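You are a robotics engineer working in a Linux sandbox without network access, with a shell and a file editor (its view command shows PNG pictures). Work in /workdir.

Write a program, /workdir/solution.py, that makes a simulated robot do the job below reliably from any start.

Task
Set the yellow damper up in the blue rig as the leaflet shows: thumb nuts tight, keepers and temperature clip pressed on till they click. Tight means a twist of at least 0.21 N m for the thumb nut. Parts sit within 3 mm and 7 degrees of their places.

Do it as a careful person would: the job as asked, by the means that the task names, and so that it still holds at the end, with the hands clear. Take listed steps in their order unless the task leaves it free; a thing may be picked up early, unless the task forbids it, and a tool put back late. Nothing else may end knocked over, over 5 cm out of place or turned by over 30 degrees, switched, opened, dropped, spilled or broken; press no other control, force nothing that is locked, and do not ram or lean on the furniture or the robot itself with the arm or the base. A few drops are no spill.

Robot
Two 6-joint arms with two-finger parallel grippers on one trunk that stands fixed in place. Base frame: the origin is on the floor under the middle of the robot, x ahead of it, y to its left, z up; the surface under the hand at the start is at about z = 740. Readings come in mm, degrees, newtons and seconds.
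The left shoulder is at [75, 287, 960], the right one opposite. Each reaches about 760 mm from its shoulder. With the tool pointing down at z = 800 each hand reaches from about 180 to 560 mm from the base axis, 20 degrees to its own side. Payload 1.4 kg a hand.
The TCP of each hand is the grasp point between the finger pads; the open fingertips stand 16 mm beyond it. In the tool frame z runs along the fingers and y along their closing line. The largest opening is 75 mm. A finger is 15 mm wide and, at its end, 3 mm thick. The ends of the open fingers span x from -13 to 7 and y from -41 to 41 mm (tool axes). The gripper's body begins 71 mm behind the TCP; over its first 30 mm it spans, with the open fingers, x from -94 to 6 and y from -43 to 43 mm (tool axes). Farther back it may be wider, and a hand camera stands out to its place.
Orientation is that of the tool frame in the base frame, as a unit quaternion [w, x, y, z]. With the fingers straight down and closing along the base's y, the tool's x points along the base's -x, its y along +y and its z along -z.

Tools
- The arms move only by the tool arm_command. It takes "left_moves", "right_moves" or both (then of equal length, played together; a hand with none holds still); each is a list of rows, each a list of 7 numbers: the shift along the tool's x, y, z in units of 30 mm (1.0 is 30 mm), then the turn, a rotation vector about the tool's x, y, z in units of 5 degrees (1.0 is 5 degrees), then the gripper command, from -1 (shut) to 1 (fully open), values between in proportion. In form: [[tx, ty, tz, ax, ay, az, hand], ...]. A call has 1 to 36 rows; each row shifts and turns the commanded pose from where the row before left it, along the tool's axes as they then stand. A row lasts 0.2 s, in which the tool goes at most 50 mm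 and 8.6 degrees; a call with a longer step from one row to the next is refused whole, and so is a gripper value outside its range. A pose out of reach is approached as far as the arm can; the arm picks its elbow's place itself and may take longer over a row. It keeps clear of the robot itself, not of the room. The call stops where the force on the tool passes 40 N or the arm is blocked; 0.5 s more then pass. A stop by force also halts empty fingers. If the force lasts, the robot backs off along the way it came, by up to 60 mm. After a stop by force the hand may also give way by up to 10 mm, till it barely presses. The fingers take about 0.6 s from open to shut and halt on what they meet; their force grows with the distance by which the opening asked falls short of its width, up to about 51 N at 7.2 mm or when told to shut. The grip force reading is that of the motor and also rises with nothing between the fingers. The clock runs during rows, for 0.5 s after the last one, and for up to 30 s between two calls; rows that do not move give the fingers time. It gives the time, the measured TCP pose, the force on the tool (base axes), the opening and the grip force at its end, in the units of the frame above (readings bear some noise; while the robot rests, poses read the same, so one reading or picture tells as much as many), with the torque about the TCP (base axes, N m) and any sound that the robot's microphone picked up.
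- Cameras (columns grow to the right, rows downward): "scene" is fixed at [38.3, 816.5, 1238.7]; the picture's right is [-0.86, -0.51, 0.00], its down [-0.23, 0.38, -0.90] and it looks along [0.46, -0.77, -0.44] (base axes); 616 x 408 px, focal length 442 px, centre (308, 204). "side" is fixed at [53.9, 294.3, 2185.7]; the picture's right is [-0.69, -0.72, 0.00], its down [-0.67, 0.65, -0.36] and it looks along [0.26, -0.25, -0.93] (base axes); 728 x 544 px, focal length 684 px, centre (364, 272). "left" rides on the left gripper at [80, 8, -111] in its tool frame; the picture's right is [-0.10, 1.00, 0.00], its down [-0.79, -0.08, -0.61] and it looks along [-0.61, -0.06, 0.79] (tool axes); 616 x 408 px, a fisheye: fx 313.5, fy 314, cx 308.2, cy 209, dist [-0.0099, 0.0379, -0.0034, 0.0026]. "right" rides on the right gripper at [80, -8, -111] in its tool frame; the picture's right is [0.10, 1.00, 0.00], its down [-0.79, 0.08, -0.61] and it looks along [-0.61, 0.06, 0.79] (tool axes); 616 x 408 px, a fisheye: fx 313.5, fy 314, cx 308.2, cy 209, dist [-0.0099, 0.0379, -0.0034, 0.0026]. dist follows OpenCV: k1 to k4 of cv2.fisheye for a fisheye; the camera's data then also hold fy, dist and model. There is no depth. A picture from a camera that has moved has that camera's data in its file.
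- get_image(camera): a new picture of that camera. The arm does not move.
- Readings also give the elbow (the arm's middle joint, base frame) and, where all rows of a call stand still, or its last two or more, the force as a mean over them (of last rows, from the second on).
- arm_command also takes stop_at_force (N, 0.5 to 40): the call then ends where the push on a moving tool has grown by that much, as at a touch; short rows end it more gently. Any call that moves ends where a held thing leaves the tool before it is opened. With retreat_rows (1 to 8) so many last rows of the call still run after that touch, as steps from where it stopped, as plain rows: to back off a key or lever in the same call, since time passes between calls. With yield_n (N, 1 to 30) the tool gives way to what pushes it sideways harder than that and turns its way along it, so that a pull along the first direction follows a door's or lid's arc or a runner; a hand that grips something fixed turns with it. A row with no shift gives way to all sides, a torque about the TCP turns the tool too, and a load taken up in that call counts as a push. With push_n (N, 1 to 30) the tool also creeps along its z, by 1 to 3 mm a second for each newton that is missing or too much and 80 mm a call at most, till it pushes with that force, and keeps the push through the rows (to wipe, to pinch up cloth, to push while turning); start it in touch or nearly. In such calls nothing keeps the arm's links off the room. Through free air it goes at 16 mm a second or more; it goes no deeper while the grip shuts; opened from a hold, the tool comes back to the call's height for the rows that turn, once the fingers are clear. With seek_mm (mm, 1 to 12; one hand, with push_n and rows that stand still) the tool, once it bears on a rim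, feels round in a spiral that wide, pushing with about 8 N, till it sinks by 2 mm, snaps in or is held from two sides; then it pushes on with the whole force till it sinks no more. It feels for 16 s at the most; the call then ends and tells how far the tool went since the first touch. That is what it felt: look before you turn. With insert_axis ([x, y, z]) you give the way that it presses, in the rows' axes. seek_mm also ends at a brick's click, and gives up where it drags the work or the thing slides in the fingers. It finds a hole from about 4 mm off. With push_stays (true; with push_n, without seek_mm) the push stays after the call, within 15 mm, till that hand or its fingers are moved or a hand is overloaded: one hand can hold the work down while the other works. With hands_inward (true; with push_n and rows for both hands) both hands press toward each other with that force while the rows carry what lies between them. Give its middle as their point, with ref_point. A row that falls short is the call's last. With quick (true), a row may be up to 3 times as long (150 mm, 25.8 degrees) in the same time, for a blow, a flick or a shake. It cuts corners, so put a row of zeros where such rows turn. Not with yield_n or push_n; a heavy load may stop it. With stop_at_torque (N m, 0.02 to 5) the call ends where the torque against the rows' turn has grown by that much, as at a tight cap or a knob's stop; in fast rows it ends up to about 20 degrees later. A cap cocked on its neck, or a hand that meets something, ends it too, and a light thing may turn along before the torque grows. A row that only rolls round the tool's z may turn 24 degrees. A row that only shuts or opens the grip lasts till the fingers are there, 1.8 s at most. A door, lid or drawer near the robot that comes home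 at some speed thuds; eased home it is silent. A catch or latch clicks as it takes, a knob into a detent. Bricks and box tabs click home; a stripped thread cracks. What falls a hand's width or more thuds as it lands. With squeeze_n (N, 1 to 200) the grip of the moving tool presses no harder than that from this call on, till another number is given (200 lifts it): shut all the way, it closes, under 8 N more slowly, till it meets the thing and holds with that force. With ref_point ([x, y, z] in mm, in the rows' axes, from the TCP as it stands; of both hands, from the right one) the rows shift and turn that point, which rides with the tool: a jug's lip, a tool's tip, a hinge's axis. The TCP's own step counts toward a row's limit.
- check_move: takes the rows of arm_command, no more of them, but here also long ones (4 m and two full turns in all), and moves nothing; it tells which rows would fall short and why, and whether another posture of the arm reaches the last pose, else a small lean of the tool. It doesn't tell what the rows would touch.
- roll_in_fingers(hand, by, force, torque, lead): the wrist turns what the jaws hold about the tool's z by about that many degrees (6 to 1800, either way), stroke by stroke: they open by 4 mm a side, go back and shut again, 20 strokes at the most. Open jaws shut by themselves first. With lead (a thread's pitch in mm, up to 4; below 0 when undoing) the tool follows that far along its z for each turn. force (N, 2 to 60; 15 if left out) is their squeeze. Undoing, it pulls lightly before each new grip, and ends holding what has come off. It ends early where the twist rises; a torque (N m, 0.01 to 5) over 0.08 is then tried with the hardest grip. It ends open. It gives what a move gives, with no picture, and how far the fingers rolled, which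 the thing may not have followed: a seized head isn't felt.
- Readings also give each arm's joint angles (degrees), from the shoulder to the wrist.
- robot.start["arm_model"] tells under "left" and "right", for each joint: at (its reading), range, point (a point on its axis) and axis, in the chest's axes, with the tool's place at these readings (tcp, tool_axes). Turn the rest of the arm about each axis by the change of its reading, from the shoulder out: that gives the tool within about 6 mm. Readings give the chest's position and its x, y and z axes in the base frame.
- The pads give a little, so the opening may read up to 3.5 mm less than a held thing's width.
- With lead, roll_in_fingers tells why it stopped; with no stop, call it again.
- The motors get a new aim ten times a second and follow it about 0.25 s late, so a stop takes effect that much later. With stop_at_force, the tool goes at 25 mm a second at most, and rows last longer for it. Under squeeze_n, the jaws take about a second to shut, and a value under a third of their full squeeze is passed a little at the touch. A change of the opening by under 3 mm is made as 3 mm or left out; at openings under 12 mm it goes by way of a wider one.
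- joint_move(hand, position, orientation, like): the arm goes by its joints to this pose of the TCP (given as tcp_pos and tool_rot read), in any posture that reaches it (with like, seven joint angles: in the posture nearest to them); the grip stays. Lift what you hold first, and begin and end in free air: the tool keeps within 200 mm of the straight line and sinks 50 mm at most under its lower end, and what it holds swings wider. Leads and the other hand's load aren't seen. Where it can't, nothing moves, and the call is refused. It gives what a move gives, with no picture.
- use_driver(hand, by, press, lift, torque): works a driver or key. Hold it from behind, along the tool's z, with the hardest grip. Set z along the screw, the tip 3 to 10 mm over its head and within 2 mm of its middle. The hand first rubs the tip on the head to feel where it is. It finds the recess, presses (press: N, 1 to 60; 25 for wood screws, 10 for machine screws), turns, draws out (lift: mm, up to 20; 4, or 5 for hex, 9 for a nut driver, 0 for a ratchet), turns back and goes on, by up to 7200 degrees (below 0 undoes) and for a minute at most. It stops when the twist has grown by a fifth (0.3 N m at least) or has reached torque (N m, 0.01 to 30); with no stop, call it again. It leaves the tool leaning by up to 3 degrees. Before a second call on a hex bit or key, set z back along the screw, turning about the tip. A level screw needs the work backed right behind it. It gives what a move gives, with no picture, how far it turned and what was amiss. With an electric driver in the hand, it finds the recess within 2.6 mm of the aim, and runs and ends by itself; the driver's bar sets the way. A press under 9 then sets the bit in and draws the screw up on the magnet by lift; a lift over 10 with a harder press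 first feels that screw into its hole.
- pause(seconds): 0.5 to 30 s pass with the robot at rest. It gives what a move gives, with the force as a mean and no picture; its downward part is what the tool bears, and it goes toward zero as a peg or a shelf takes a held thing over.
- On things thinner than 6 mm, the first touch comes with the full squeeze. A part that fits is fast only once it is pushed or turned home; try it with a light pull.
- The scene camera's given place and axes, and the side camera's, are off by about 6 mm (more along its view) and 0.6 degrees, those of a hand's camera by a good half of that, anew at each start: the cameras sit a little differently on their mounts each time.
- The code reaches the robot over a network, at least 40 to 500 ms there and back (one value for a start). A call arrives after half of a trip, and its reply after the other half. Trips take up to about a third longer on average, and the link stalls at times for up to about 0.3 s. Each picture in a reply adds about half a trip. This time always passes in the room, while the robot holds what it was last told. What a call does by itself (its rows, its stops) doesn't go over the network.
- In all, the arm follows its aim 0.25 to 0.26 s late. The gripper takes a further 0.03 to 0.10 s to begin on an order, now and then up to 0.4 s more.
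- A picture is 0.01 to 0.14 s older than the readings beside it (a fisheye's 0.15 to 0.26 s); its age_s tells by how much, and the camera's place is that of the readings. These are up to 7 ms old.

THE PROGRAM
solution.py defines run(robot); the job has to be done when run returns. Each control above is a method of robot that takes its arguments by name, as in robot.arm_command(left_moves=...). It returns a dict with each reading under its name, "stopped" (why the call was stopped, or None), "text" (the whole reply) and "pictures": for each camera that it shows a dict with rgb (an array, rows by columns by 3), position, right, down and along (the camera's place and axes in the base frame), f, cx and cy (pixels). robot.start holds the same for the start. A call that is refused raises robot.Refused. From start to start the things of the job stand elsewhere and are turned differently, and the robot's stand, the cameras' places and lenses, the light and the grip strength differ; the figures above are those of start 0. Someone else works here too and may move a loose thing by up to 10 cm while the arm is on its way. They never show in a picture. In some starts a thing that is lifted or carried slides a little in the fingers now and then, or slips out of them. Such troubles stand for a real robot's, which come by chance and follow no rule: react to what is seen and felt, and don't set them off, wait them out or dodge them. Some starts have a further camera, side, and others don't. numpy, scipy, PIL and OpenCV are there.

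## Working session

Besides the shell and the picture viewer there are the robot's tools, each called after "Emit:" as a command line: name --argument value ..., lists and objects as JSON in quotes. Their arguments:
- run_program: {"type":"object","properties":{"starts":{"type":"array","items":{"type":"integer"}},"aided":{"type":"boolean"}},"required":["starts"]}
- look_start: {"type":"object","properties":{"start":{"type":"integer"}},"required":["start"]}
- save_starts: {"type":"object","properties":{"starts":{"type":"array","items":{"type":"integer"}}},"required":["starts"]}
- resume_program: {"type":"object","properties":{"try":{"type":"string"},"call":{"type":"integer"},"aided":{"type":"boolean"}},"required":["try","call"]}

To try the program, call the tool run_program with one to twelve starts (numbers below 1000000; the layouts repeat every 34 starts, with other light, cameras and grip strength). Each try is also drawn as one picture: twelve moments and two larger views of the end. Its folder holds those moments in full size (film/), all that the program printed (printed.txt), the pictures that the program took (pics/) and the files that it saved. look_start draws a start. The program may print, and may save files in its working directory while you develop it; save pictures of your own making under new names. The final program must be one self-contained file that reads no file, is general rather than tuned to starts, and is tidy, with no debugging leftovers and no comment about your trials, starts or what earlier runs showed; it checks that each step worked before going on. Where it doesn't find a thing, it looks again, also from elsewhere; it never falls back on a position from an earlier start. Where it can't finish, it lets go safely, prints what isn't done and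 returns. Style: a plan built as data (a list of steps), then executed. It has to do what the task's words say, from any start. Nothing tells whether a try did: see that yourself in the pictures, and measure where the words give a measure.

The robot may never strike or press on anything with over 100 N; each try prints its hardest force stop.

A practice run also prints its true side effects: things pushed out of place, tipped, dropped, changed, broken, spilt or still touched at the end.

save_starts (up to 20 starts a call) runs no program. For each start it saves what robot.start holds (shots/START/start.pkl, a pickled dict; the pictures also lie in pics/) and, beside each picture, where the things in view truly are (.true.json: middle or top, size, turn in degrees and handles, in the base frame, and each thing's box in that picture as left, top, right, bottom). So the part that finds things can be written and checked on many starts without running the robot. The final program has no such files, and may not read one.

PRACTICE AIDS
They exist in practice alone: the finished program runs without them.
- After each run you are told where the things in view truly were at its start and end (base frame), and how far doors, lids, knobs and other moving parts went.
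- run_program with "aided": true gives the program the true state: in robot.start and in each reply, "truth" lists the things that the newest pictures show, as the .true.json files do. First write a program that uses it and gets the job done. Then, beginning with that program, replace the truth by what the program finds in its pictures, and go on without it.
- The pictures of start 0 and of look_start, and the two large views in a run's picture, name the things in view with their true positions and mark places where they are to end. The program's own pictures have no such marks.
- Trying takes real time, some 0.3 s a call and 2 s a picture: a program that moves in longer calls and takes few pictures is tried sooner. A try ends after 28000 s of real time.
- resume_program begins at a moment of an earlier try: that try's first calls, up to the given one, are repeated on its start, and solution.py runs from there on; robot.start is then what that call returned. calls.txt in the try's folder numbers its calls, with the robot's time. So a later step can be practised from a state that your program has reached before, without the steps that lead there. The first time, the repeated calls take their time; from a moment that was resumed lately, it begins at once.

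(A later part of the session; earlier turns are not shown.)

```bash
cd /workdir && cat src/k_bench.py ex.py dev.py ed.py sh.py vw.py lp.py
```

```text
# ---------------------------------------------------------------- the work at the bench

class Setback(Exception):
    """A move didn't come off; the step may be tried again."""


def note(*words):
    pass


@dataclass
class Grip:
    hand: Hand
    thing: Thing
    taken: np.ndarray  # the thing's pose in the tool frame when the fingers shut
    width: float

    def __post_init__(self):
        self.held = self.taken

    @property
    def pose(self):
        return self.hand.pose @ self.held

    def tool_for(self, pose):
        return pose @ inverse(self.held)


HOPS = [(0, 0), (-2.5, 0), (2.5, 0), (0, 2.5), (0, -2.5), (0, 0), (-5, 0), (5, 0)]  # outward, sideways


def tolerances(kind, sideways, upward):
    """How closely a part has to be brought to a pose, along and about the three axes."""
    extent = np.abs(kind.shape.points).max(0)
    spin = 3 if kind.symmetry == ROUND else np.clip(57 * sideways / extent[:2].max(), 0.25, 1)
    return np.r_[sideways, sideways, upward, np.clip(70 / extent[1::-1], 0.6, 1.5), spin]


class Bench:
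    def __init__(self, robot):
        self.hands = [Hand(robot, name) for name in SIDES]
        self.loose, self.placed = [], []
        self.working = None

    def bodies(self, *without):
        return [(RIG, frame())] + [thing.body for thing in self.loose + self.placed if thing not in without]

    def terrain(self, *without):
        return Terrain(self.bodies(*without) + [(PEDESTAL, self.hands[0].base)])

    def park(self, hand):
        hand.swing(backward(hand.side, lookout(hand.side, *PARKING)))

    def survey(self):
        views = []
        for hand in self.hands:
            hand.fix_aim()
            self.park(hand)
        for hand in self.hands:
            for place in LOOKOUTS:
                hand.swing(backward(hand.side, lookout(hand.side, *place)), 1)
                views.append(hand.look())
            self.park(hand)
        calibrate(self.hands, views)
        for hand in self.hands:
            hand.wood = wood_colour([view for view in views if view.hand is hand])
        self.loose = find_things(views, TO_FIND, [])
        for stand in [thing for thing in self.loose if thing.kind is STAND]:
            self.loose += [Thing(WASHER, stand.pose @ flat(0, y, 19)) for y in (-30, 30)]
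        return views

    def travel(self, hand, pose, grip=None):
        """Goes over everything to a pose, with what the hand holds."""
        if self.working not in (None, hand):
            other, self.working = self.working, None
            self.travel(other, other.pose_at(backward(other.side, lookout(other.side, *PARKING))))
        self.working = hand
        points = [finger_points(hand.opening, 0), HOUSING]
        if grip:
            points.append(apply(grip.held, skin_of(grip.thing.kind.shape, 8.0)))
        hand.fix_aim()
        path = route(hand, pose, np.vstack(points), self.terrain(grip and grip.thing))
        if hand.follow(path, 1) or np.abs(hand.joints - path[-1]).max() > 8:
            hand.aim_is_known = False
            raise Setback("the arm was stopped on its way")

    def inspect(self, hand, point, count=1):
        """Views of a point from above, from different sides."""
        views, tools = [], viewpoints(hand, point, self.terrain())
        sights = (tools @ hand.mount)[:, :3, 3] - point
        sights /= norm(sights)[:, None]
        costs = 12 * (1 - sights[:, 2]) + norm(hand.joints_for(tools) - hand.joints) / 60
        for _ in range(count if len(tools) else 0):
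            best = costs.argmin()
            self.travel(hand, tools[best])
            views.append(hand.look())
            costs += 60 * np.maximum(sights @ sights[best] - 0.85, 0)
        return views

    def pick(self, thing, transfer):
        hand, kind = transfer.hand, thing.kind
        hand.opening = min(transfer.width + 2 * GAP, FULL_OPENING)
        self.travel(hand, shifted(thing.pose @ transfer.grasp, 30 * Z))
        view = hand.look()
        spin = 0 if kind.symmetry == ROUND else 60 / kind.shape.reach
        fit = fit_edges([view], [thing.body], thing.pose[:3, 3], (0.8, 0.8, 0.6, 0, 0, spin), self.bodies(thing), (6, 3, 2))
        seen = nudged(thing.pose, fit.step)
        note("pick look", view, [(kind.shape, seen)], fit)
        if fit.support < 0.35:
            raise Setback("it isn't where it was")
        tool = seen @ transfer.grasp
        for lift, tolerance in ((14, (1.2, 1.2, 4, 2, 2, 1.5)), (0, (1.2, 1.2, 1.3, 1.5, 1.5, 1.5))):
            hand.slide(shifted(tool, lift * Z), hold=1)
            hand.home_in(shifted(tool, lift * Z), FINGER_END, tolerance)
        hand.set_grip(0, 1)
        note("shut", hand.width, transfer.width, difference(hand.pose @ frame(FINGER_END), tool @ frame(FINGER_END)))
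        if abs(hand.width + 1 - transfer.width) > 3.5:
            raise Setback("the fingers didn't shut on it")
        pinch = inverse(hand.pose) @ tool @ frame(FINGER_END)
        squared = np.r_[-pinch[1, 3] * Y, np.degrees(np.cross(pinch[:3, 1], Y))]
        grip = Grip(hand, thing, nudged(inverse(hand.pose) @ seen, squared, pinch[:3, 3]), hand.width)
        hand.slide(shifted(hand.pose, 30 * Z), 6)
        return grip

    def sight_rig(self, view):
        """How the rig is seen to be shifted from where the arm's readings have it."""
        eye = view.pose[:3, 3]
        fit = fit_edges([view], [(RIG, frame())], eye, (0.8, 0.8, 0.8, 0.25, 0.25, 0.25), self.bodies()[1:], (5, 3, 2))
        note("rig", view, [(RIG, nudged(frame(), fit.step, eye))], fit)
        return nudged(frame(), fit.step, eye)

    def sight_held(self, view, grip):
        """Finds how the thing sits in the fingers."""
        tool, shape = grip.hand.pose, grip.thing.kind.shape
        about, axes = apply(tool, FINGER_END), np.kron(np.eye(2), tool[:3, :3]) * (0.8, 0.5, 0.8, 0.5, 1.5, 0.5)
        fit = fit_edges([view], [(shape, tool @ grip.taken)], about, axes @ axes.T, reaches=(8, 4, 2, 2))
        grip.held = inverse(tool) @ nudged(tool @ grip.taken, fit.step, about)
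        grip.thing.pose = grip.pose
        note("held", view, [(shape, grip.pose)], fit)

    def sight_base(self, view, rig, base, point):
        """Finds how far a placed part has shifted within its play at a point of it."""
        others = [(shape, rig @ pose) for shape, pose in self.bodies(base)[1:]]
        about = apply(rig, point)
        fit = fit_edges([view], [(base.kind.shape, rig @ base.pose)], about, (1, 0.5, 0, 0, 0, 1), others, (4, 2, 2))
        if fit.support > 0.3:
            base.pose = inverse(rig) @ nudged(rig @ base.pose, fit.step, about)
        note("base", view, [(base.kind.shape, rig @ base.pose)], fit)

    def goal_on_bases(self, step, target):
        """The target, moved along with the parts that carry it."""
        bases = [thing for thing in self.placed if thing.kind in step.bases]
        if not bases:
            return target
        seats = np.array([next(other.seat for other in STEPS if other.kind is base.kind) for base in bases])
        shifts = (np.array([base.pose[:3, 3] for base in bases]) - seats) * (1, 1, 0)
        spin = np.degrees(np.polyfit(seats[:, 1], -shifts[:, 0], 1)[0]) if len(bases) > 1 else 0
        return nudged(target, np.r_[shifts.mean(0), 0, 0, spin])

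    def sight_goal(self, grip, step, target):
        """From one picture: where the held thing has to go, as the arm's readings have it."""
        view = grip.hand.look()
        self.sight_held(view, grip)
        rig = self.sight_rig(view)
        for base in self.placed:
            if base.kind in step.bases:
                self.sight_base(view, rig, base, base.pose[:3, 3])
        return rig @ self.goal_on_bases(step, target)

    def hover(self, grip, pose, sideways, upward):
        tool = grip.tool_for(pose)
        grip.hand.slide(tool, hold=1)
        grip.hand.home_in(tool, grip.held[:3, 3], tolerances(grip.thing.kind, sideways, upward))

    def dip_onto(self, grip, pose, depth, sideways=0.45):
        """From just above, lowers the held thing through a pose. Returns how far below it it got."""
        hand, point = grip.hand, grip.held[:3, 3]
        line = hand.dip_line(point)[0]
        self.hover(grip, shifted(pose, -3.5 * line), 1.0, 2)
        hand.home_in(grip.tool_for(shifted(pose, (pose[2, 3] - max(grip.pose[2, 3], pose[2, 3] + 1.5)) * line)), point,
                     tolerances(grip.thing.kind, sideways, 1.5))
        before = difference(grip.pose, pose)
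        sunk = pose[2, 3] - hand.dip(point, pose[2, 3] - depth)
        note("dip", before[:3] + before[2] * line, before[2:], "->", difference(grip.pose, pose)[:3], hand.force)
        return sunk

    def thread_on(self, grip, step, target):
        """Starts a held thing on its pins. Returns its goal, as the arm's readings have it."""
        hand, lift = grip.hand, step.entry - step.seat[2]
        self.travel(hand, grip.tool_for(shifted(target, (lift + 12) * Z)), grip)
        self.hover(grip, shifted(self.sight_goal(grip, step, target), (lift + 6) * Z), 1.5, 3)
        for hop in HOPS:
            goal = self.sight_goal(grip, step, target)
            away = heading(hand.side, apply(inverse(hand.base), goal[:3, 3]))
            if self.dip_onto(grip, shifted(goal, turn(Z, away) @ (*hop, lift)), 8) > 4:
                return shifted(goal, turn(Z, away) @ (*hop, 0))
            hand.slide(grip.tool_for(shifted(goal, (lift + 7) * Z)))
        raise Setback("it wouldn't go on")

    def let_go(self, grip):
        hand = grip.hand
        hand.relax()
        grip.thing.pose = grip.pose
        hand.set_grip(min(grip.width + 2 * GAP + 1, FULL_OPENING), 2)
        hand.slide(shifted(hand.pose, 30 * Z), 6)


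from dev import *
def fetch(b,i):
    step=STEPS[i];hs=b.hands
    while True:
        th=max([t for t in b.loose if t.kind is step.kind],key=lambda t:t.pose[1,3])
        T=plan_transfer(hs,th,step,b.terrain(th));h=T.hand;tl=th.pose@T.grasp
        say('==',step.label,h.name,T.cost,T.width,T.final,'pitch',-np.degrees(np.arcsin(tl[2,0])),'at',apply(T.grasp,FINGER_END))
        g=b.pick(th,T)
        if T.final: return g,T
        b.travel(h,g.tool_for(shifted(T.target,20*Z)),g)
        b.sight_held(h.look(),g);say('set down',b.dip_onto(g,T.target,3,1.0))
        b.let_go(g);th.pose=flat(*th.pose[:2,3],T.target[2,3])@frame(rotation=T.target[:3,:3]);say(tr(th.kind))
def done(b,i,g,T):
    th=g.thing;h=g.hand;b.let_go(g)
    th.pose=b.goal_on_bases(STEPS[i],T.target);b.loose.remove(th);b.placed.append(th)
    if th.kind in(DAMPER,SENSOR): vs=[v for y in (1,-1) for v in b.inspect(h,apply(th.pose,(0,y*(th.kind.shape.reach-20),28)))]
    else: vs=[h.look()]
    for v in vs: v.pose=inverse(b.sight_rig(v))@v.pose
    f=fit_edges(vs,[th.body],th.pose[:3,3],(2,2,3,.5,.5,2),b.bodies(th))
    for v in vs: note('after',v,[(th.kind.shape,nudged(th.pose,f.step))],f,tr(th.kind))
    th.pose=nudged(th.pose,f.step*(1,1,0,0,0,1))
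    dump(b,'c%d'%(i+1))
def simple(b,i):
    st=STEPS[i];g,T=fetch(b,i);goal=b.thread_on(g,st,T.target);h=g.hand
    if st.kind is DAMPER:
        b.hover(g,shifted(goal,6*Z),1,2);goal=b.sight_goal(g,st,T.target);b.dip_onto(g,goal,3)
    else: h.slide(g.tool_for(shifted(goal,(st.drop-2)*Z)),4,2,touching=True)
    say('down',difference(g.pose,goal),h.force)
    done(b,i,g,T)
import sys;sys.path.insert(0,'/workdir')
import sol
from sol import *
import pickle,time,os,re
np.set_printoptions(suppress=True,precision=2,linewidth=200)
KINDS={k.name:k for k in vars(sol).values() if isinstance(k,Kind)}
TRUE={'load cell':'load cell','crosshead':'crosshead block','damper':'test damper','spacer':'eye spacer','bush':'eye bush','washer':'eye washer','weight':'load weight','sensor':'stroke sensor','saddle':'load saddle','thumb nut':'thumb nut','keeper':'sensor keeper'}
class Spy:
    def __init__(s,robot,n=0): s.r=robot;s.n=n;s.start=robot.start;s.Refused=robot.Refused;s.truth=None;s.t=robot.start.get('time_s',0);s.f=open('calls.log','a')
    def __getattr__(s,k):
        def call(**kw):
            r=getattr(s.r,k)(**kw);s.n+=1;s.truth=r.get('truth',s.truth);s.t=r.get('time_s',s.t)
            h='left' if 'left_moves' in kw or kw.get('hand')=='left' else 'right'
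            if k!='get_image':
                t=r['text'];ex=[l for l in t.split('\n') if not re.match(r'(left|right)[_ ]|time_s|chest',l)]
                s.f.write('%d %s %.1f %s %s F%s T%s w%s %s %s\n'%(s.n,k,s.t,h,r.get(h+'_tcp_pos'),r.get(h+'_ft_force'),r.get(h+'_wrist_torque'),r.get(h+'_grip_width'),{a:(len(b) if 'moves' in a else b) for a,b in kw.items() if a not in('position','orientation','like','hand')},' | '.join(ex)[:600]));s.f.flush()
            return r
        return call
class G: spy=None;k=0;last=None;f=None;views=[]
def say(*a):
    if G.f is None: G.f=open('log.txt','a')
    print('[%d %.0f]'%(G.spy.n,G.spy.t),*[('%.2f'%x if isinstance(x,float) else x) for x in a],file=G.f,flush=True)
def note(*a):
    if len(a)>1 and isinstance(a[1],View):
        v,bodies,fit=a[1:4]
        if G.last is None or G.last[0] is not v:
            G.k+=1;G.last=(v,cv2.resize(v.rgb[...,::-1].copy(),None,fx=2,fy=2,interpolation=cv2.INTER_CUBIC))
            os.makedirs('o',exist_ok=True)
        im=G.last[1];col=(255,0,255) if a[0]!='rig' else (0,255,0)
        for u in v.project(v.visible_edges(bodies)[0]): cv2.circle(im,tuple(((u+.5)*32-8).astype(int)),12,col,-1,cv2.LINE_AA,4)
        cv2.imwrite('o/%04d.jpg'%G.spy.n,im)
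        names={id(k.shape):k.name for k in KINDS.values()}
        with open('views.pkl','ab') as f: pickle.dump(dict(n=G.spy.n,tag=a[0],png=cv2.imencode('.png',v.rgb)[1],free=cv2.imencode('.png',v.free)[1],pose=v.pose,focal=v.focal,centre=v.centre,lens=v.lens,tool=v.pose@inverse(v.hand.mount),hand=v.hand.name,wood=v.hand.wood,bodies=[(names.get(id(s),'rig'),p) for s,p in bodies],truth=G.spy.truth,support=fit.support),f)
        say(a[0],'step',fit.step,'sup',fit.support,'n',fit.count,*a[4:])
    else: say(*a)
sol.note=note
def dump(b,name):
    hs=[{k:v for k,v in vars(h).items() if k!='robot'} for h in b.hands]
    ex={k:v for k,v in vars(b).items() if k not in('hands','loose','placed','working','views')}
    pickle.dump((G.spy.n,hs,[[(t.kind.name,t.pose) for t in L] for L in (b.loose,b.placed)],b.working and b.working.name),open(name+'.pkl','wb'));say('checkpoint',name)
def restore(robot,path):
    n,hs,L,w=pickle.load(open(path,'rb'));G.spy=Spy(robot,n);b=Bench.__new__(Bench);b.hands=[]
    for d in hs:
        h=Hand.__new__(Hand);vars(h).update(d);h.robot=G.spy;b.hands.append(h)
    b.loose,b.placed=[[Thing(KINDS[k],p) for k,p in l] for l in L];b.working=next((h for h in b.hands if h.name==w),None)
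    return b
def fresh(robot):
    G.spy=Spy(robot);return Bench(G.spy)
def tr(kind):
    return [(t['centre'],t['yaw'],t['tilt'],t['foot_top_z']) for t in G.spy.truth or [] if t['name']==TRUE.get(kind.name) or 'clip' in t['name'] and kind is CLIP]
def sub(f,a,b):
    f='/workdir/src/'+f if '/' not in f else f
    s=open(f).read();assert s.count(a)>=1,(f,a);open(f,'w').write(s.replace(a,b))
def between(f,a,b,new):
    f='/workdir/src/'+f
    s=open(f).read();i=s.index(a);j=s.index(b,i) if b else len(s);open(f,'w').write(s[:i]+new+s[j:])
# sh.py run n1,n2,... [cols] [scale] : sheet of overlays
import sys,cv2,numpy as np,glob
d=glob.glob('runs/'+sys.argv[1])[0];ns=sys.argv[2].split(',');cols=int(sys.argv[3]) if sys.argv[3:] else 2;k=float(sys.argv[4]) if sys.argv[4:] else .6
ims=[]
for n in ns:
    im=cv2.imread('%s/o/%04d.jpg'%(d,int(n)))
    if sys.argv[5:]:
        x0,y0,x1,y1=map(int,sys.argv[5].split(','));im=im[y0:y1,x0:x1]
    im=cv2.resize(im,None,fx=k,fy=k,interpolation=cv2.INTER_AREA);cv2.putText(im,n,(5,18),0,.6,(0,255,255),2);ims.append(im)
while len(ims)%cols: ims.append(ims[0]*0)
cv2.imwrite('v/a.png',np.vstack([np.hstack(ims[i:i+cols]) for i in range(0,len(ims),cols)]))
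from off import *
KINDS={k.name:k for k in vars(sol).values() if isinstance(k,Kind)}
TRUE={'load cell':'load cell','crosshead':'crosshead block','damper':'test damper','spacer':'eye spacer','bush':'eye bush','washer':'eye washer','weight':'load weight','sensor':'stroke sensor','saddle':'load saddle','thumb nut':'thumb nut','keeper':'sensor keeper'}
MID={'load cell':(0,31,35.5),'crosshead':(0,-12.5,35.5),'damper':(0,0,18),'spacer':(0,0,6),'bush':(0,0,13.5),'washer':(0,0,1.5),'weight':(0,0,7),'sensor':(0,0,8),'saddle':(0,0,22.5),'thumb nut':(0,0,8),'keeper':(0,0,7.5)}
class H: pass
def records(d):
    f=open(glob.glob('runs/'+d)[0]+'/views.pkl','rb');R=[]
    try:
        while 1: R.append(pickle.load(f))
    except EOFError: pass
    return R
def view(r):
    v=View.__new__(View);v.rgb=cv2.imdecode(r['png'],1);v.free=cv2.imdecode(r['free'],0)
    for k in('pose','focal','centre','lens'): setattr(v,k,r[k])
    v.hand=H();v.hand.wood=r['wood'];v.labels=None;v.links=None;v.tool=r['tool'];v.n=r['n'];return v
def err(name,p,T,o):
    c=apply(p,MID[name])+(*o,740);ts=[t for t in T if t['name']==TRUE[name]]
    if not ts: return None
    t=min(ts,key=lambda t:norm(c-t['centre']));return np.r_[c-t['centre'],wrap(yaw_of(p)-t['yaw']-90,360/KINDS[name].symmetry)*(KINDS[name].symmetry<5),tilt_of(p),t['tilt']]
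if __name__=='__main__':
    o=eval(sys.argv[2]);rig=frame()
    for r in records(sys.argv[1]):
        name,p=r['bodies'][0]
        if r['tag']=='rig': rig=p;continue
        if r['tag'] in('held','base'): p=inverse(rig)@p
        if name in MID and r['truth']: print(r['n'],r['tag'],name,err(name,p,r['truth'],o),'sup %.2f'%r['support'],'eye',(r['pose'][:3,3]-p[:3,3]).round())
from off import *
KINDS={k.name:k for k in vars(sol).values() if isinstance(k,Kind)}
def loadraw(d):
    d=glob.glob('runs/'+d)[0];st,raw,T=pickle.load(open(d+'/raw.pkl','rb'));rb=Fake(st);hands={n:Hand(rb,n) for n in SIDES};views=[];prev={}
    for name,q,drag,rgb in raw:
        h=hands[name];h.joints=q;h.links=q-sol.PLAY*np.sign(drag)*(np.abs(drag)>.5);p=dict(st['pictures'][name],rgb=rgb)
        v=View(p,h.pose@h.mount);v.hand,v.links=h,h.links;v.q=q;v.drag=drag;h.hide_fingers(v);views.append(v)
    return list(hands.values()),views
def loadc(d):
    hands,views=loadraw(d);_,hs,L,w=pickle.load(open(glob.glob('runs/'+d)[0]+'/c0.pkl','rb'))
    for h,x in zip(hands,hs):
        for k in('base','offsets','sag','mount','wood'): setattr(h,k,x[k])
    for v in views: v.pose=v.hand.pose_at(v.links)@v.hand.mount;v.hand.hide_fingers(v)
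    return hands,views,[Thing(KINDS[k],p) for k,p in L[0]]
def mosaic(views,z=8,cell=1.0,area=TOP):
    P=cells(area,z,cell);best=np.zeros(P.shape[:2]);im=np.zeros(P.shape[:2]+(3,),np.uint8)
    for v in views:
        px=v.project(P);t=v.pose[:3,3]-P;w=t[...,2]/norm(t)**3*sample(v.free,px,cv2.INTER_NEAREST)
        m=w>best;im[m]=sample(v.rgb,px)[m];best[m]=w[m]
    return np.ascontiguousarray(im[::-1,::-1,::-1])
def origin(hands):
    o=-np.mean([apply(h.base,shoulder(h.side))[:2]-shoulder(h.side)[:2] for h in hands],0)
    return np.round((o-(15,27.8))/50)*50+(15,27.8)
def crop(v,p,bodies=(),k=4,r=120,others=()):
    im=draw(v,bodies,k,others=others) if bodies else cv2.resize(v.rgb[...,::-1].copy(),None,fx=k,fy=k,interpolation=cv2.INTER_CUBIC)
    c=(v.project(np.array(p,float))*k).astype(int);c=np.clip(c,0,(im.shape[1],im.shape[0]));im=cv2.copyMakeBorder(im,r,r,r,r,0);return im[c[1]:c[1]+2*r,c[0]:c[0]+2*r]
```

View /workdir/start0/pics/000_scene.png

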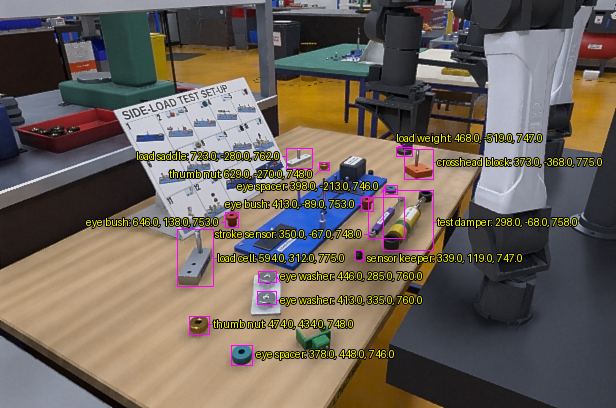

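```bash
cd /workdir && ls runs/021_start0 && cat runs/021_start0/log.txt | cut -c1-220 | head -120
```

```text
c1.pkl
c2.pkl
c3.pkl
c4.pkl
c5.pkl
c6.pkl
c7.pkl
c8.pkl
c9.pkl
calls.log
calls.txt
film
film.png
log.txt
o
pics
printed.txt
solution.py
views.pkl
[84 162] == load cell on its pad left 5.78 9.60 True pitch 30.00 at [ 0.  0. 36.]
[87 170] pick look step [-0.51  0.51  0.14  0.    0.    0.09] sup 0.59 n 370
[100 187] shut 9.00 9.60 [-2.8   0.11 -0.21  0.15  0.53  0.11]
[104 193] held step [ 0.69 -0.64  0.57 -0.02  0.03  0.01] sup 0.71 n 289
[104 193] rig step [ 0.8  -0.06  0.12 -0.01  0.   -0.05] sup 0.69 n 1057
[109 198] held step [ 0.68 -0.66  0.57 -0.06  0.04  0.02] sup 0.70 n 289
[109 198] rig step [ 1.22 -0.18  0.37 -0.05 -0.15  0.01] sup 0.70 n 1061
[115 206] dip [-0.22  0.16  0.  ] [ 4.26  0.05  0.2  -0.1 ] -> [-1.5   1.73 -8.68] [-4.   0.5 -2. ]
[116 208] down [-0.02  0.93 -0.18  0.18  0.1   0.06] [-0.1 -1.3  2.8]
[121 214] rig step [ 0.79  0.21  0.08  0.02 -0.08 -0.03] sup 0.71 n 1145
[121 214] after step [0.11 0.53 0.13 0.04 0.04 0.02] sup 0.73 n 348 [([515.0, 156.0, 795.0], -90.0, 0, [760.0, 831.0])]
[121 214] checkpoint c1
[121 214] == crosshead on the carriage right 3.75 56.00 True pitch 15.00 at [  0. -12.  14.]
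[125 226] pick look step [ 2.39 -0.53 -0.58 -0.    0.    0.01] sup 0.72 n 327
[128 232] shut 55.50 56.00 [-0.3   0.51 -0.41 -0.02 -0.   -0.24]
[132 242] held step [ 0.03  0.56 -0.91  0.04 -0.13  0.19] sup 0.78 n 233
[132 242] rig step [ 0.73 -0.45 -0.02  0.22 -0.16 -0.12] sup 0.77 n 329
[136 246] held step [ 0.04  0.57 -0.91  0.1  -0.13  0.2 ] sup 0.80 n 233
[136 246] rig step [ 1.28  0.13 -0.26  0.27 -0.17 -0.15] sup 0.78 n 345
[150 264] dip [-0.14 -0.91  0.  ] [ 4.1  -0.26  0.06  0.27] -> [ 1.74  0.25 -0.02] [-2.5 -0.6  3.1]
[153 266] held step [ 0.04  0.56 -0.89  0.03 -0.14  0.19] sup 0.80 n 233
[153 266] rig step [ 0.55 -0.21 -0.48  0.23 -0.14 -0.06] sup 0.75 n 348
[161 277] dip [-0.3  -0.48  0.  ] [ 5.03  0.05 -0.13  0.4 ] -> [ 1.5   0.75 -9.96] [-1.8 -0.6 -1.1]
[162 278] down [ 2.64  1.39  1.06 -0.01 -0.59 -0.16] [ 4.8  0.2 -2.1]
[167 284] rig step [ 0.95  0.11 -0.82  0.22 -0.2  -0.11] sup 0.76 n 342
[167 284] after step [-0.25  0.27 -0.04 -0.23  0.13  0.07] sup 0.86 n 230 [([515.0, -137.0, 795.0], -90.0, 0, [760.0, 831.0])]
[167 284] checkpoint c2
[167 284] == spacer on the load cell pin left 2.86 29 True pitch 22.50 at [ 0.  0. 11.]
[171 298] pick look step [ 0.42  0.4   0.4  -0.    0.   -0.  ] sup 0.77 n 156
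[174 302] shut 28.80 29 [ 0.87  0.38 -0.35  0.19 -0.16  0.09]
[178 310] held step [-0.39 -0.16 -0.06  0.1   0.36  0.  ] sup 0.78 n 107
[178 310] rig step [ 0.76 -0.01  0.26 -0.07  0.02 -0.03] sup 0.74 n 897
[178 310] base step [ 0.29 -0.14  0.    0.   -0.   -0.03] sup 0.69 n 361
[181 313] held step [-0.42 -0.14 -0.04  0.09  0.35  0.  ] sup 0.76 n 107
[181 313] rig step [ 0.73  0.23  0.4  -0.   -0.02  0.02] sup 0.74 n 870
[181 313] base step [-0.02 -0.08  0.    0.   -0.   -0.02] sup 0.70 n 353
[184 317] dip [ 0.43 -0.18  0.  ] [ 4.59  0.04 -0.35 -0.2 ] -> [ -2.29   0.68 -14.82] [-1.3  1.3  0.4]
[185 320] down [-1.4   0.29  0.77  0.17  0.32  0.13] [0.6 0.  0.4]
[190 326] rig step [ 0.73  0.17  0.22  0.02 -0.19  0.03] sup 0.75 n 795
[190 326] after step [-0.55 -0.2  -0.49  0.01  0.01  0.  ] sup 0.47 n 76 [([514.0, 125.0, 786.0], 81.0, 0, [780.0, 792.0]), ([398.0, -213.0, 746.0], -94.0, 0, [740.0, 752.0])]
[190 326] checkpoint c3
[190 326] == spacer on the crosshead pin right 2.96 29 True pitch 22.50 at [ 0.  0. 11.]
[194 339] pick look step [ 1.06 -0.1   0.1  -0.    0.    0.  ] sup 0.74 n 157
[199 346] shut 28.50 29 [ 0.46  0.11 -0.42  0.22 -0.18  0.09]
[203 352] held step [ 0.12 -0.15 -0.44 -0.2   0.52  0.  ] sup 0.71 n 102
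[203 352] rig step [ 0.64  0.39 -0.01 -0.07 -0.18  0.02] sup 0.68 n 876
[203 352] base step [-0.14 -0.   -0.   -0.    0.   -0.  ] sup 0.79 n 343
[207 356] held step [ 0.16 -0.11 -0.5  -0.23  0.78  0.  ] sup 0.72 n 101
[207 356] rig step [ 0.45  0.47  0.    0.07 -0.05  0.08] sup 0.68 n 842
[207 356] base step [ 0.02  0.03 -0.   -0.    0.   -0.09] sup 0.80 n 352
[222 376] dip [ 1.46 -1.18  0.  ] [ 2.97  0.05  0.   -0.39] -> [ 4.08 -0.33  0.61] [-4.4 -0.9  4.8]
[225 378] held step [ 0.15 -0.11 -0.5  -0.35  1.28  0.  ] sup 0.74 n 101
[225 378] rig step [ 0.66  0.32 -0.55 -0.04 -0.15  0.04] sup 0.67 n 748
[225 378] base step [ 0.01 -0.02 -0.   -0.    0.   -0.05] sup 0.80 n 350
[235 391] dip [-0.97 -0.52  0.  ] [ 2.04 -0.11  0.45  0.02] -> [1.65 0.83 0.39] [-2.  -0.1  4.9]
[238 393] held step [ 0.21 -0.11 -0.54 -0.45  1.54  0.  ] sup 0.78 n 101
[238 393] rig step [ 0.63  0.24 -0.64  0.   -0.05  0.02] sup 0.69 n 709
[238 393] base step [ 0.14  0.01 -0.   -0.    0.   -0.09] sup 0.80 n 360
[247 405] dip [1.14 0.84 0.  ] [ 5.42  0.36 -0.72  0.25] -> [3.74 1.23 1.38] [-3.9 -0.9  4.5]
[250 408] held step [ 0.24 -0.1  -0.55 -0.51  1.87  0.01] sup 0.76 n 101
[250 408] rig step [ 0.73  0.12 -0.57 -0.1  -0.12 -0.04] sup 0.67 n 694
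[250 408] base step [ 0.02  0.07 -0.   -0.    0.   -0.06] sup 0.80 n 362
[255 415] dip [ 0.35 -0.18  0.  ] [ 1.81 -0.16  0.11  0.19] -> [-2.24 -2.72 -6.82] [0.8 0.1 0.6]
[256 418] down [-0.79 -1.31  1.41 -0.23  0.38 -0.34] [-0.1 -0.7  2.8]
[261 424] rig step [ 0.94  0.92 -1.1  -0.03 -0.21  0.03] sup 0.70 n 763
[261 424] after step [-0.08  0.4  -0.31  0.02  0.04 -0.  ] sup 0.56 n 77 [([514.0, 125.0, 786.0], 81.0, 0, [780.0, 792.0]), ([515.0, -124.0, 786.0], -93.0, 0, [780.0, 792.0])]
[261 424] checkpoint c4
[261 424] == damper on both pins left 5.73 36 True pitch 30.00 at [ 0. 35. 15.]
[265 441] pick look step [ 1.59 -1.16  0.15 -0.    0.   -0.04] sup 0.64 n 443
[269 447] shut 35.50 36 [ 1.01 -0.08  0.31  0.17 -0.05  0.17]
[273 454] held step [-0.22  0.02 -0.08 -0.44  0.09 -0.05] sup 0.62 n 384
[273 454] rig step [ 0.67 -0.53  0.62 -0.28 -0.15 -0.  ] sup 0.82 n 243
[273 454] base step [0. 0. 0. 0. 0. 0.] sup 0.00 n 0
[273 454] base step [0. 0. 0. 0. 0. 0.] sup 0.00 n 0
[276 457] held step [-0.23 -0.   -0.1  -0.44  0.11 -0.05] sup 0.63 n 384
[276 457] rig step [ 0.77 -0.43  0.89 -0.31 -0.2  -0.01] sup 0.83 n 236
[276 457] base step [0. 0. 0. 0. 0. 0.] sup 0.00 n 0
[276 457] base step [0. 0. 0. 0. 0. 0.] sup 0.00 n 0
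[282 465] dip [ 0.42 -0.34  0.  ] [3.83 0.02 0.01 0.05] -> [-1.43  0.91 -5.72] [-3.5  0.9 -4.5]
[288 473] held step [-0.18  0.08 -0.09 -0.43  0.15  0.01] sup 0.56 n 384
[288 473] rig step [ 0.76 -0.27  1.59 -0.3  -0.22  0.03] sup 0.79 n 293
[288 473] base step [-1.12  0.01  0.   -0.   -0.    0.01] sup 0.55 n 29
[288 473] base step [-0.21  0.   -0.   -0.   -0.    0.  ] sup 0.50 n 11
[297 485] dip [ 0.7  -0.07  0.  ] [ 4.74 -0.11 -0.12  0.26] -> [-0.14  0.91  0.28] [-2.   0.3 -3.6]
[297 485] down [-0.14  0.91  0.28  0.24  0.4   0.31] [-2.   0.3 -3.6]
[306 500] rig step [-0.1   0.06  0.39 -0.11 -0.01  0.07] sup 0.82 n 463
[306 500] rig step [ 0.42 -0.47  0.11 -0.13  0.04  0.03] sup 0.77 n 408
[306 500] after step [-0.39  0.61  0.58  0.25  0.06  0.47] sup 0.71 n 438 [([514.0, 1.0, 802.0], -89.0, 0, [784.0, 820.0])]
[306 500] after step [-0.39  0.61  0.58  0.25  0.06  0.47] sup 0.71 n 438 [([514.0, 1.0, 802.0], -89.0, 0, [784.0, 820.0])]
[306 500] checkpoint c5
[306 500] == bush in the eye on the load cell pin left 6.26 29 True pitch 37.50 at [ 0.  0. 28.]
[309 506] pick look step [ 0.45  0.87 -0.16 -0.    0.   -0.  ] sup 0.60 n 197
[316 516] shut 28.00 29 [-0.48 -0.27 -0.78 -0.07  0.26  0.11]
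[320 522] held step [-0.35  0.17 -0.17  0.49  0.29 -0.  ] sup 0.62 n 149
[320 522] rig step [ 0.48 -0.27 -0.21 -0.17 -0.04  0.  ] sup 0.74 n 655
[320 522] base step [-0.09  0.07  0.    0.    0.   -0.96] sup 0.72 n 127
[323 525] held step [-0.37  0.17 -0.17  0.43  0.3   0.  ] sup 0.65 n 149
[323 525] rig step [ 0.6  -0.36 -0.45 -0.11 -0.01 -0.  ] sup 0.73 n 585
[323 525] base step [-0.06  0.1  -0.   -0.    0.   -0.22] sup 0.74 n 128
[327 531] dip [0.42 0.32 0.  ] [ 4.27  0.29 -0.42 -0.27] -> [ 0.73  0.58 -2.33] [-3.2  0.4  4.6]
[330 533] held step [-0.37  0.14 -0.16  0.41  0.28 -0.  ] sup 0.64 n 149
[330 533] rig step [ 0.74 -0.34 -0.45 -0.11 -0.07  0.02] sup 0.72 n 585
[330 533] base step [ 0.05  0.19 -0.   -0.    0.    0.03] sup 0.72 n 129
[333 538] dip [ 0.19 -0.06  0.  ] [ 4.1   0.06 -0.2  -0.2 ] -> [ 0.61 -0.48 -7.65] [-0.6  0.8  1. ]
[334 540] down [ 1.09 -1.12  3.33 -0.17  0.25  0.18] [0.9 0.8 0.8]
[339 546] rig step [ 0.73 -0.08 -0.33 -0.18 -0.06 -0.04] sup 0.71 n 607
[339 546] after step [-1.38  0.74  0.99 -0.04  0.03  0.  ] sup 0.61 n 115 [([513.0, 125.0, 806.0], 0.0, 0, [793.0, 820.0]), ([413.0, -89.0, 753.0], -24.0, 0, [740.0, 767.0])]
[339 546] checkpoint c6
[339 546] == bush in the eye on the crosshead pin right 2.93 29 True pitch 22.50 at [ 0.  0. 24.]
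[343 561] pick look step [ 0.67  0.05  0.19 -0.    0.   -0.  ] sup 0.57 n 192
[346 566] shut 27.50 29 [ 0.78 -0.86 -0.2   0.02 -0.36 -0.29]
[350 571] held step [-0.2  -0.17 -0.74 -0.12  0.22  0.  ] sup 0.61 n 139
[350 571] rig step [ 0.64  0.43  0.14  0.02 -0.03  0.  ] sup 0.69 n 653
[350 571] base step [-0.08 -0.11  0.   -0.   -0.    0.39] sup 0.81 n 286
[355 576] held step [-0.13 -0.13 -0.95 -0.28  0.97  0.  ] sup 0.65 n 141
[355 576] rig step [ 0.1   0.22  0.4  -0.06  0.03  0.  ] sup 0.69 n 661
[355 576] base step [-0.03  0.01  0.   -0.   -0.    0.06] sup 0.81 n 277
[361 585] dip [-0.2  -0.32  0.  ] [4.94 0.02 0.05 0.19] -> [-1.73 -0.97 -8.03] [0.4 0.9 1.3]
[362 587] down [-0.22 -0.57  3.52  0.06  0.32 -0.24] [-0.3  0.6  3. ]
[367 593] rig step [ 0.55  0.37 -0.42 -0.09 -0.04  0.03] sup 0.66 n 643
```

```bash
cd /workdir && sed -n 1,60p runs/021_start0/calls.log | cut -c1-260; ls v | head -100
```

```text
85 arm_command 168.3 left [601.5, 283.1, 809.4] F[0.6, -0.1, 1.6] T[0.0, 0.05, 0.02] w19.8 {'left_moves': 26} 
86 pause 169.5 right [178.7, -555.6, 961.0] F[-1.1, 3.2, -2.2] T[-0.02, 0.01, 0.0] w75.0 {'seconds': 0.5} 
88 arm_command 171.3 left [604.3, 286.0, 799.7] F[-0.1, -0.9, 0.6] T[-0.02, 0.01, 0.04] w19.8 {'left_moves': 5} 
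89 arm_command 172.6 left [598.9, 289.5, 791.3] F[-1.8, 0.0, -0.3] T[-0.02, -0.01, -0.03] w19.8 {'left_moves': 3} 
90 arm_command 173.8 left [601.2, 285.2, 793.6] F[3.5, 0.7, -1.4] T[0.02, 0.08, 0.01] w19.8 {'left_moves': 3} 
91 arm_command 175.0 left [604.4, 284.8, 797.8] F[5.0, 0.9, 0.1] T[0.02, 0.03, -0.02] w19.8 {'left_moves': 3} 
92 arm_command 176.3 left [602.4, 284.0, 797.1] F[4.4, -0.5, -1.0] T[0.03, -0.03, 0.05] w19.8 {'left_moves': 3} 
93 arm_command 177.9 left [604.8, 283.9, 788.3] F[-0.1, 0.4, 1.4] T[-0.04, 0.06, 0.02] w19.8 {'left_moves': 5} 
94 arm_command 179.2 left [600.9, 287.9, 777.8] F[-1.2, -0.5, 1.4] T[-0.01, -0.02, -0.04] w19.8 {'left_moves': 3} 
95 arm_command 180.4 left [601.3, 287.2, 780.4] F[3.1, -0.8, -1.6] T[0.04, -0.02, -0.01] w19.8 {'left_moves': 3} 
96 arm_command 181.6 left [601.5, 287.3, 780.7] F[2.6, -0.8, -1.5] T[0.04, -0.01, 0.01] w19.8 {'left_moves': 3} 
97 arm_command 182.9 left [603.4, 287.3, 784.7] F[2.9, -0.4, -1.3] T[0.03, 0.02, 0.02] w19.8 {'left_moves': 3} 
98 arm_command 184.1 left [603.6, 287.8, 782.9] F[0.9, -0.1, 2.1] T[0.01, 0.0, -0.04] w19.8 {'left_moves': 3} 
99 arm_command 185.4 left [599.1, 284.9, 781.2] F[-1.6, -0.5, 1.1] T[0.01, 0.0, -0.01] w19.8 {'left_moves': 3} 
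100 arm_command 186.6 left [599.1, 284.9, 781.1] F[-2.2, 0.8, 1.5] T[-0.03, 0.02, -0.02] w9.0 {'left_moves': 2} 
101 arm_command 188.4 left [595.8, 283.5, 801.8] F[0.5, 1.0, -4.1] T[-0.05, -0.01, -0.02] w9.0 {'left_moves': 6} 
102 arm_command 191.7 left [504.9, 129.3, 832.5] F[2.0, -0.9, -0.4] T[-0.02, 0.07, 0.03] w9.0 {'left_moves': 12} 
103 pause 192.8 right [178.6, -557.1, 961.9] F[-0.2, 0.5, -0.5] T[0.0, -0.02, -0.04] w75.0 {'seconds': 0.5} 
105 arm_command 194.3 left [509.8, 129.8, 832.9] F[1.7, -0.6, -1.1] T[-0.07, 0.03, -0.02] w9.0 {'left_moves': 3} 
106 arm_command 195.5 left [508.6, 126.9, 831.9] F[0.5, -0.2, -0.7] T[0.02, 0.05, -0.01] w9.0 {'left_moves': 3} 
107 arm_command 196.8 left [508.9, 131.9, 830.4] F[1.2, -0.6, -1.6] T[-0.05, -0.01, 0.04] w9.0 {'left_moves': 3} 
108 pause 197.9 right [178.6, -557.4, 962.0] F[-0.7, 1.2, -0.7] T[-0.02, 0.04, -0.02] w75.0 {'seconds': 0.5} 
110 arm_command 199.3 left [511.1, 131.3, 829.7] F[-5.3, 1.6, -2.4] T[-0.02, 0.02, 0.05] w9.0 {'left_moves': 2} 
111 arm_command 200.6 left [511.6, 127.5, 829.1] F[-3.0, 0.7, -1.7] T[0.0, 0.02, -0.01] w9.0 {'left_moves': 3} 
112 arm_command 201.8 left [509.5, 127.3, 828.1] F[-3.4, 1.3, -1.4] T[-0.05, -0.05, -0.02] w9.0 {'left_moves': 3} 
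113 arm_command 203.0 left [511.3, 131.0, 828.0] F[-4.0, 0.9, -1.4] T[-0.09, -0.01, 0.02] w9.0 {'left_moves': 3} 
114 arm_command 204.9 left [509.3, 132.5, 819.2] F[-3.0, -0.2, -1.7] T[-0.08, 0.01, 0.04] w9.0 {'left_moves': 6} 
115 arm_command 206.2 left [509.7, 132.4, 815.4] F[-4.0, 0.5, -2.0] T[-0.07, 0.01, 0.01] w9.0 {'left_moves': 3} 
116 arm_command 208.0 left [509.6, 131.6, 801.2] F[-0.1, -1.3, 2.8] T[0.18, 0.04, 0.0] w9.0 {'left_moves': 6} 
117 arm_command 209.3 left [509.0, 130.7, 801.3] F[0.5, 0.1, -0.7] T[0.14, -0.05, 0.01] w9.0 {'left_moves': 3} 
118 arm_command 210.7 left [509.1, 131.0, 801.3] F[0.0, -0.6, -0.9] T[-0.03, 0.0, -0.01] w20.0 {'left_moves': 3} 
119 arm_command 212.6 left [507.6, 130.8, 828.5] F[-0.5, -0.1, -1.7] T[0.0, -0.04, 0.01] w20.0 {'left_moves': 6} 
120 pause 213.8 right [178.8, -557.8, 962.2] F[0.3, 1.2, -0.7] T[-0.05, 0.05, 0.0] w75.0 {'seconds': 0.5} 
122 arm_command 220.9 left [177.3, 553.8, 960.1] F[1.3, 1.3, 1.2] T[0.03, -0.01, -0.02] w20.0 {'left_moves': 28} 
123 arm_command 225.2 right [367.3, -362.6, 790.9] F[-0.3, -0.9, 1.0] T[0.04, 0.0, 0.03] w66.0 {'right_moves': 18} 
124 pause 226.4 right [367.5, -362.6, 790.3] F[0.2, -0.5, 1.2] T[0.03, -0.01, 0.05] w66.0 {'seconds': 0.5} 
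126 arm_command 228.5 right [369.8, -362.1, 774.2] F[-0.1, -0.5, 1.0] T[0.07, 0.0, 0.03] w66.0 {'right_moves': 6} 
127 arm_command 230.1 right [368.8, -361.6, 759.8] F[-0.1, -0.9, 1.8] T[0.04, 0.02, 0.03] w66.0 {'right_moves': 5} 
128 arm_command 231.9 right [369.1, -361.6, 759.7] F[0.2, -1.0, 4.9] T[0.24, 0.07, 0.02] w55.5 {'right_moves': 2} 
129 arm_command 233.7 right [367.5, -361.0, 786.6] F[-0.4, -0.8, -2.8] T[0.01, -0.06, 0.02] w55.5 {'right_moves': 6} 
130 arm_command 240.7 right [513.9, -146.3, 811.9] F[0.1, -0.1, -0.5] T[-0.05, 0.04, -0.01] w55.5 {'right_moves': 31} 
131 pause 241.9 right [514.1, -146.1, 811.7] F[-0.6, -0.4, -1.4] T[-0.06, 0.05, -0.05] w55.5 {'seconds': 0.5} 
133 arm_command 243.2 right [517.0, -145.3, 809.8] F[-4.5, -1.2, -1.3] T[-0.02, 0.02, 0.02] w55.5 {'right_moves': 2} 
134 arm_command 244.4 right [518.1, -147.8, 810.0] F[-2.9, -0.6, -1.6] T[0.01, 0.02, 0.02] w55.5 {'right_moves': 3} 
135 pause 245.5 right [518.2, -147.9, 810.0] F[-2.7, -1.8, -2.2] T[-0.02, 0.01, 0.0] w55.5 {'seconds': 0.5} 
137 arm_command 246.8 right [520.1, -148.0, 807.9] F[-5.4, -1.3, -2.2] T[0.01, 0.03, -0.06] w55.5 {'right_moves': 2} 
138 arm_command 248.1 right [517.1, -145.7, 808.2] F[-6.1, -1.8, -1.2] T[-0.05, -0.03, -0.03] w55.5 {'right_moves': 3} 
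139 arm_command 249.3 right [520.5, -142.6, 808.4] F[-4.9, -2.1, -2.0] T[-0.06, 0.03, -0.01] w55.5 {'right_moves': 3} 
140 arm_command 250.5 right [517.1, -146.5, 808.5] F[-5.2, -1.4, -2.3] T[-0.05, 0.0, 0.03] w55.5 {'right_moves': 3} 
141 arm_command 251.8 right [520.9, -147.2, 808.2] F[-3.6, -0.8, -1.3] T[0.02, 0.03, 0.01] w55.5 {'right_moves': 3} 
142 arm_command 253.1 right [517.8, -145.6, 808.3] F[-4.3, -1.8, -2.6] T[0.04, 0.0, -0.01] w55.5 {'right_moves': 3} 
143 arm_command 254.3 right [521.5, -144.1, 808.2] F[-2.5, 0.0, -1.0] T[-0.02, 0.02, -0.03] w55.5 {'right_moves': 3} 
144 arm_command 255.6 right [516.6, -144.3, 808.3] F[-3.6, -1.5, -2.0] T[-0.01, -0.04, 0.04] w55.5 {'right_moves': 3} 
145 arm_command 256.8 right [519.3, -146.2, 808.2] F[-4.7, -0.6, -1.7] T[-0.04, 0.03, -0.01] w55.5 {'right_moves': 3} 
146 arm_command 258.1 right [521.1, -146.4, 807.9] F[-3.3, 0.0, -1.1] T[-0.02, 0.08, 0.0] w55.5 {'right_moves': 3} 
147 arm_command 259.3 right [518.4, -148.7, 808.1] F[-3.5, -0.3, -2.1] T[0.04, 0.01, 0.02] w55.5 {'right_moves': 3} 
148 arm_command 260.6 right [519.0, -145.5, 808.1] F[-3.7, -1.6, -1.7] T[0.02, 0.04, 0.0] w55.5 {'right_moves': 3} 
149 arm_command 262.4 right [520.1, -144.6, 804.8] F[-5.4, -2.2, 0.3] T[0.0, 0.03, 0.0] w55.5 {'right_moves': 6} 
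150 arm_command 263.6 right [519.6, -144.8, 804.6] F[-2.5, -0.6, 3.1] T[-0.03, 0.12, 0.03] w55.5 {'right_moves': 3} 
151 arm_command 264.7 right [515.4, -145.6, 810.7] F[4.6, 1.2, -1.6] T[-0.02, -0.07, 0.03] w55.5 {'right_moves': 2} 
F.pkl
G.pkl
G2.pkl
P.pkl
a.png
b.png
cal.pkl
found.pkl
leaf.pkl
masks.pkl
o0.png
o1.png
origins.pkl
parts.pkl
poses.pkl
rigviews.pkl
s0.png
s1.png
```

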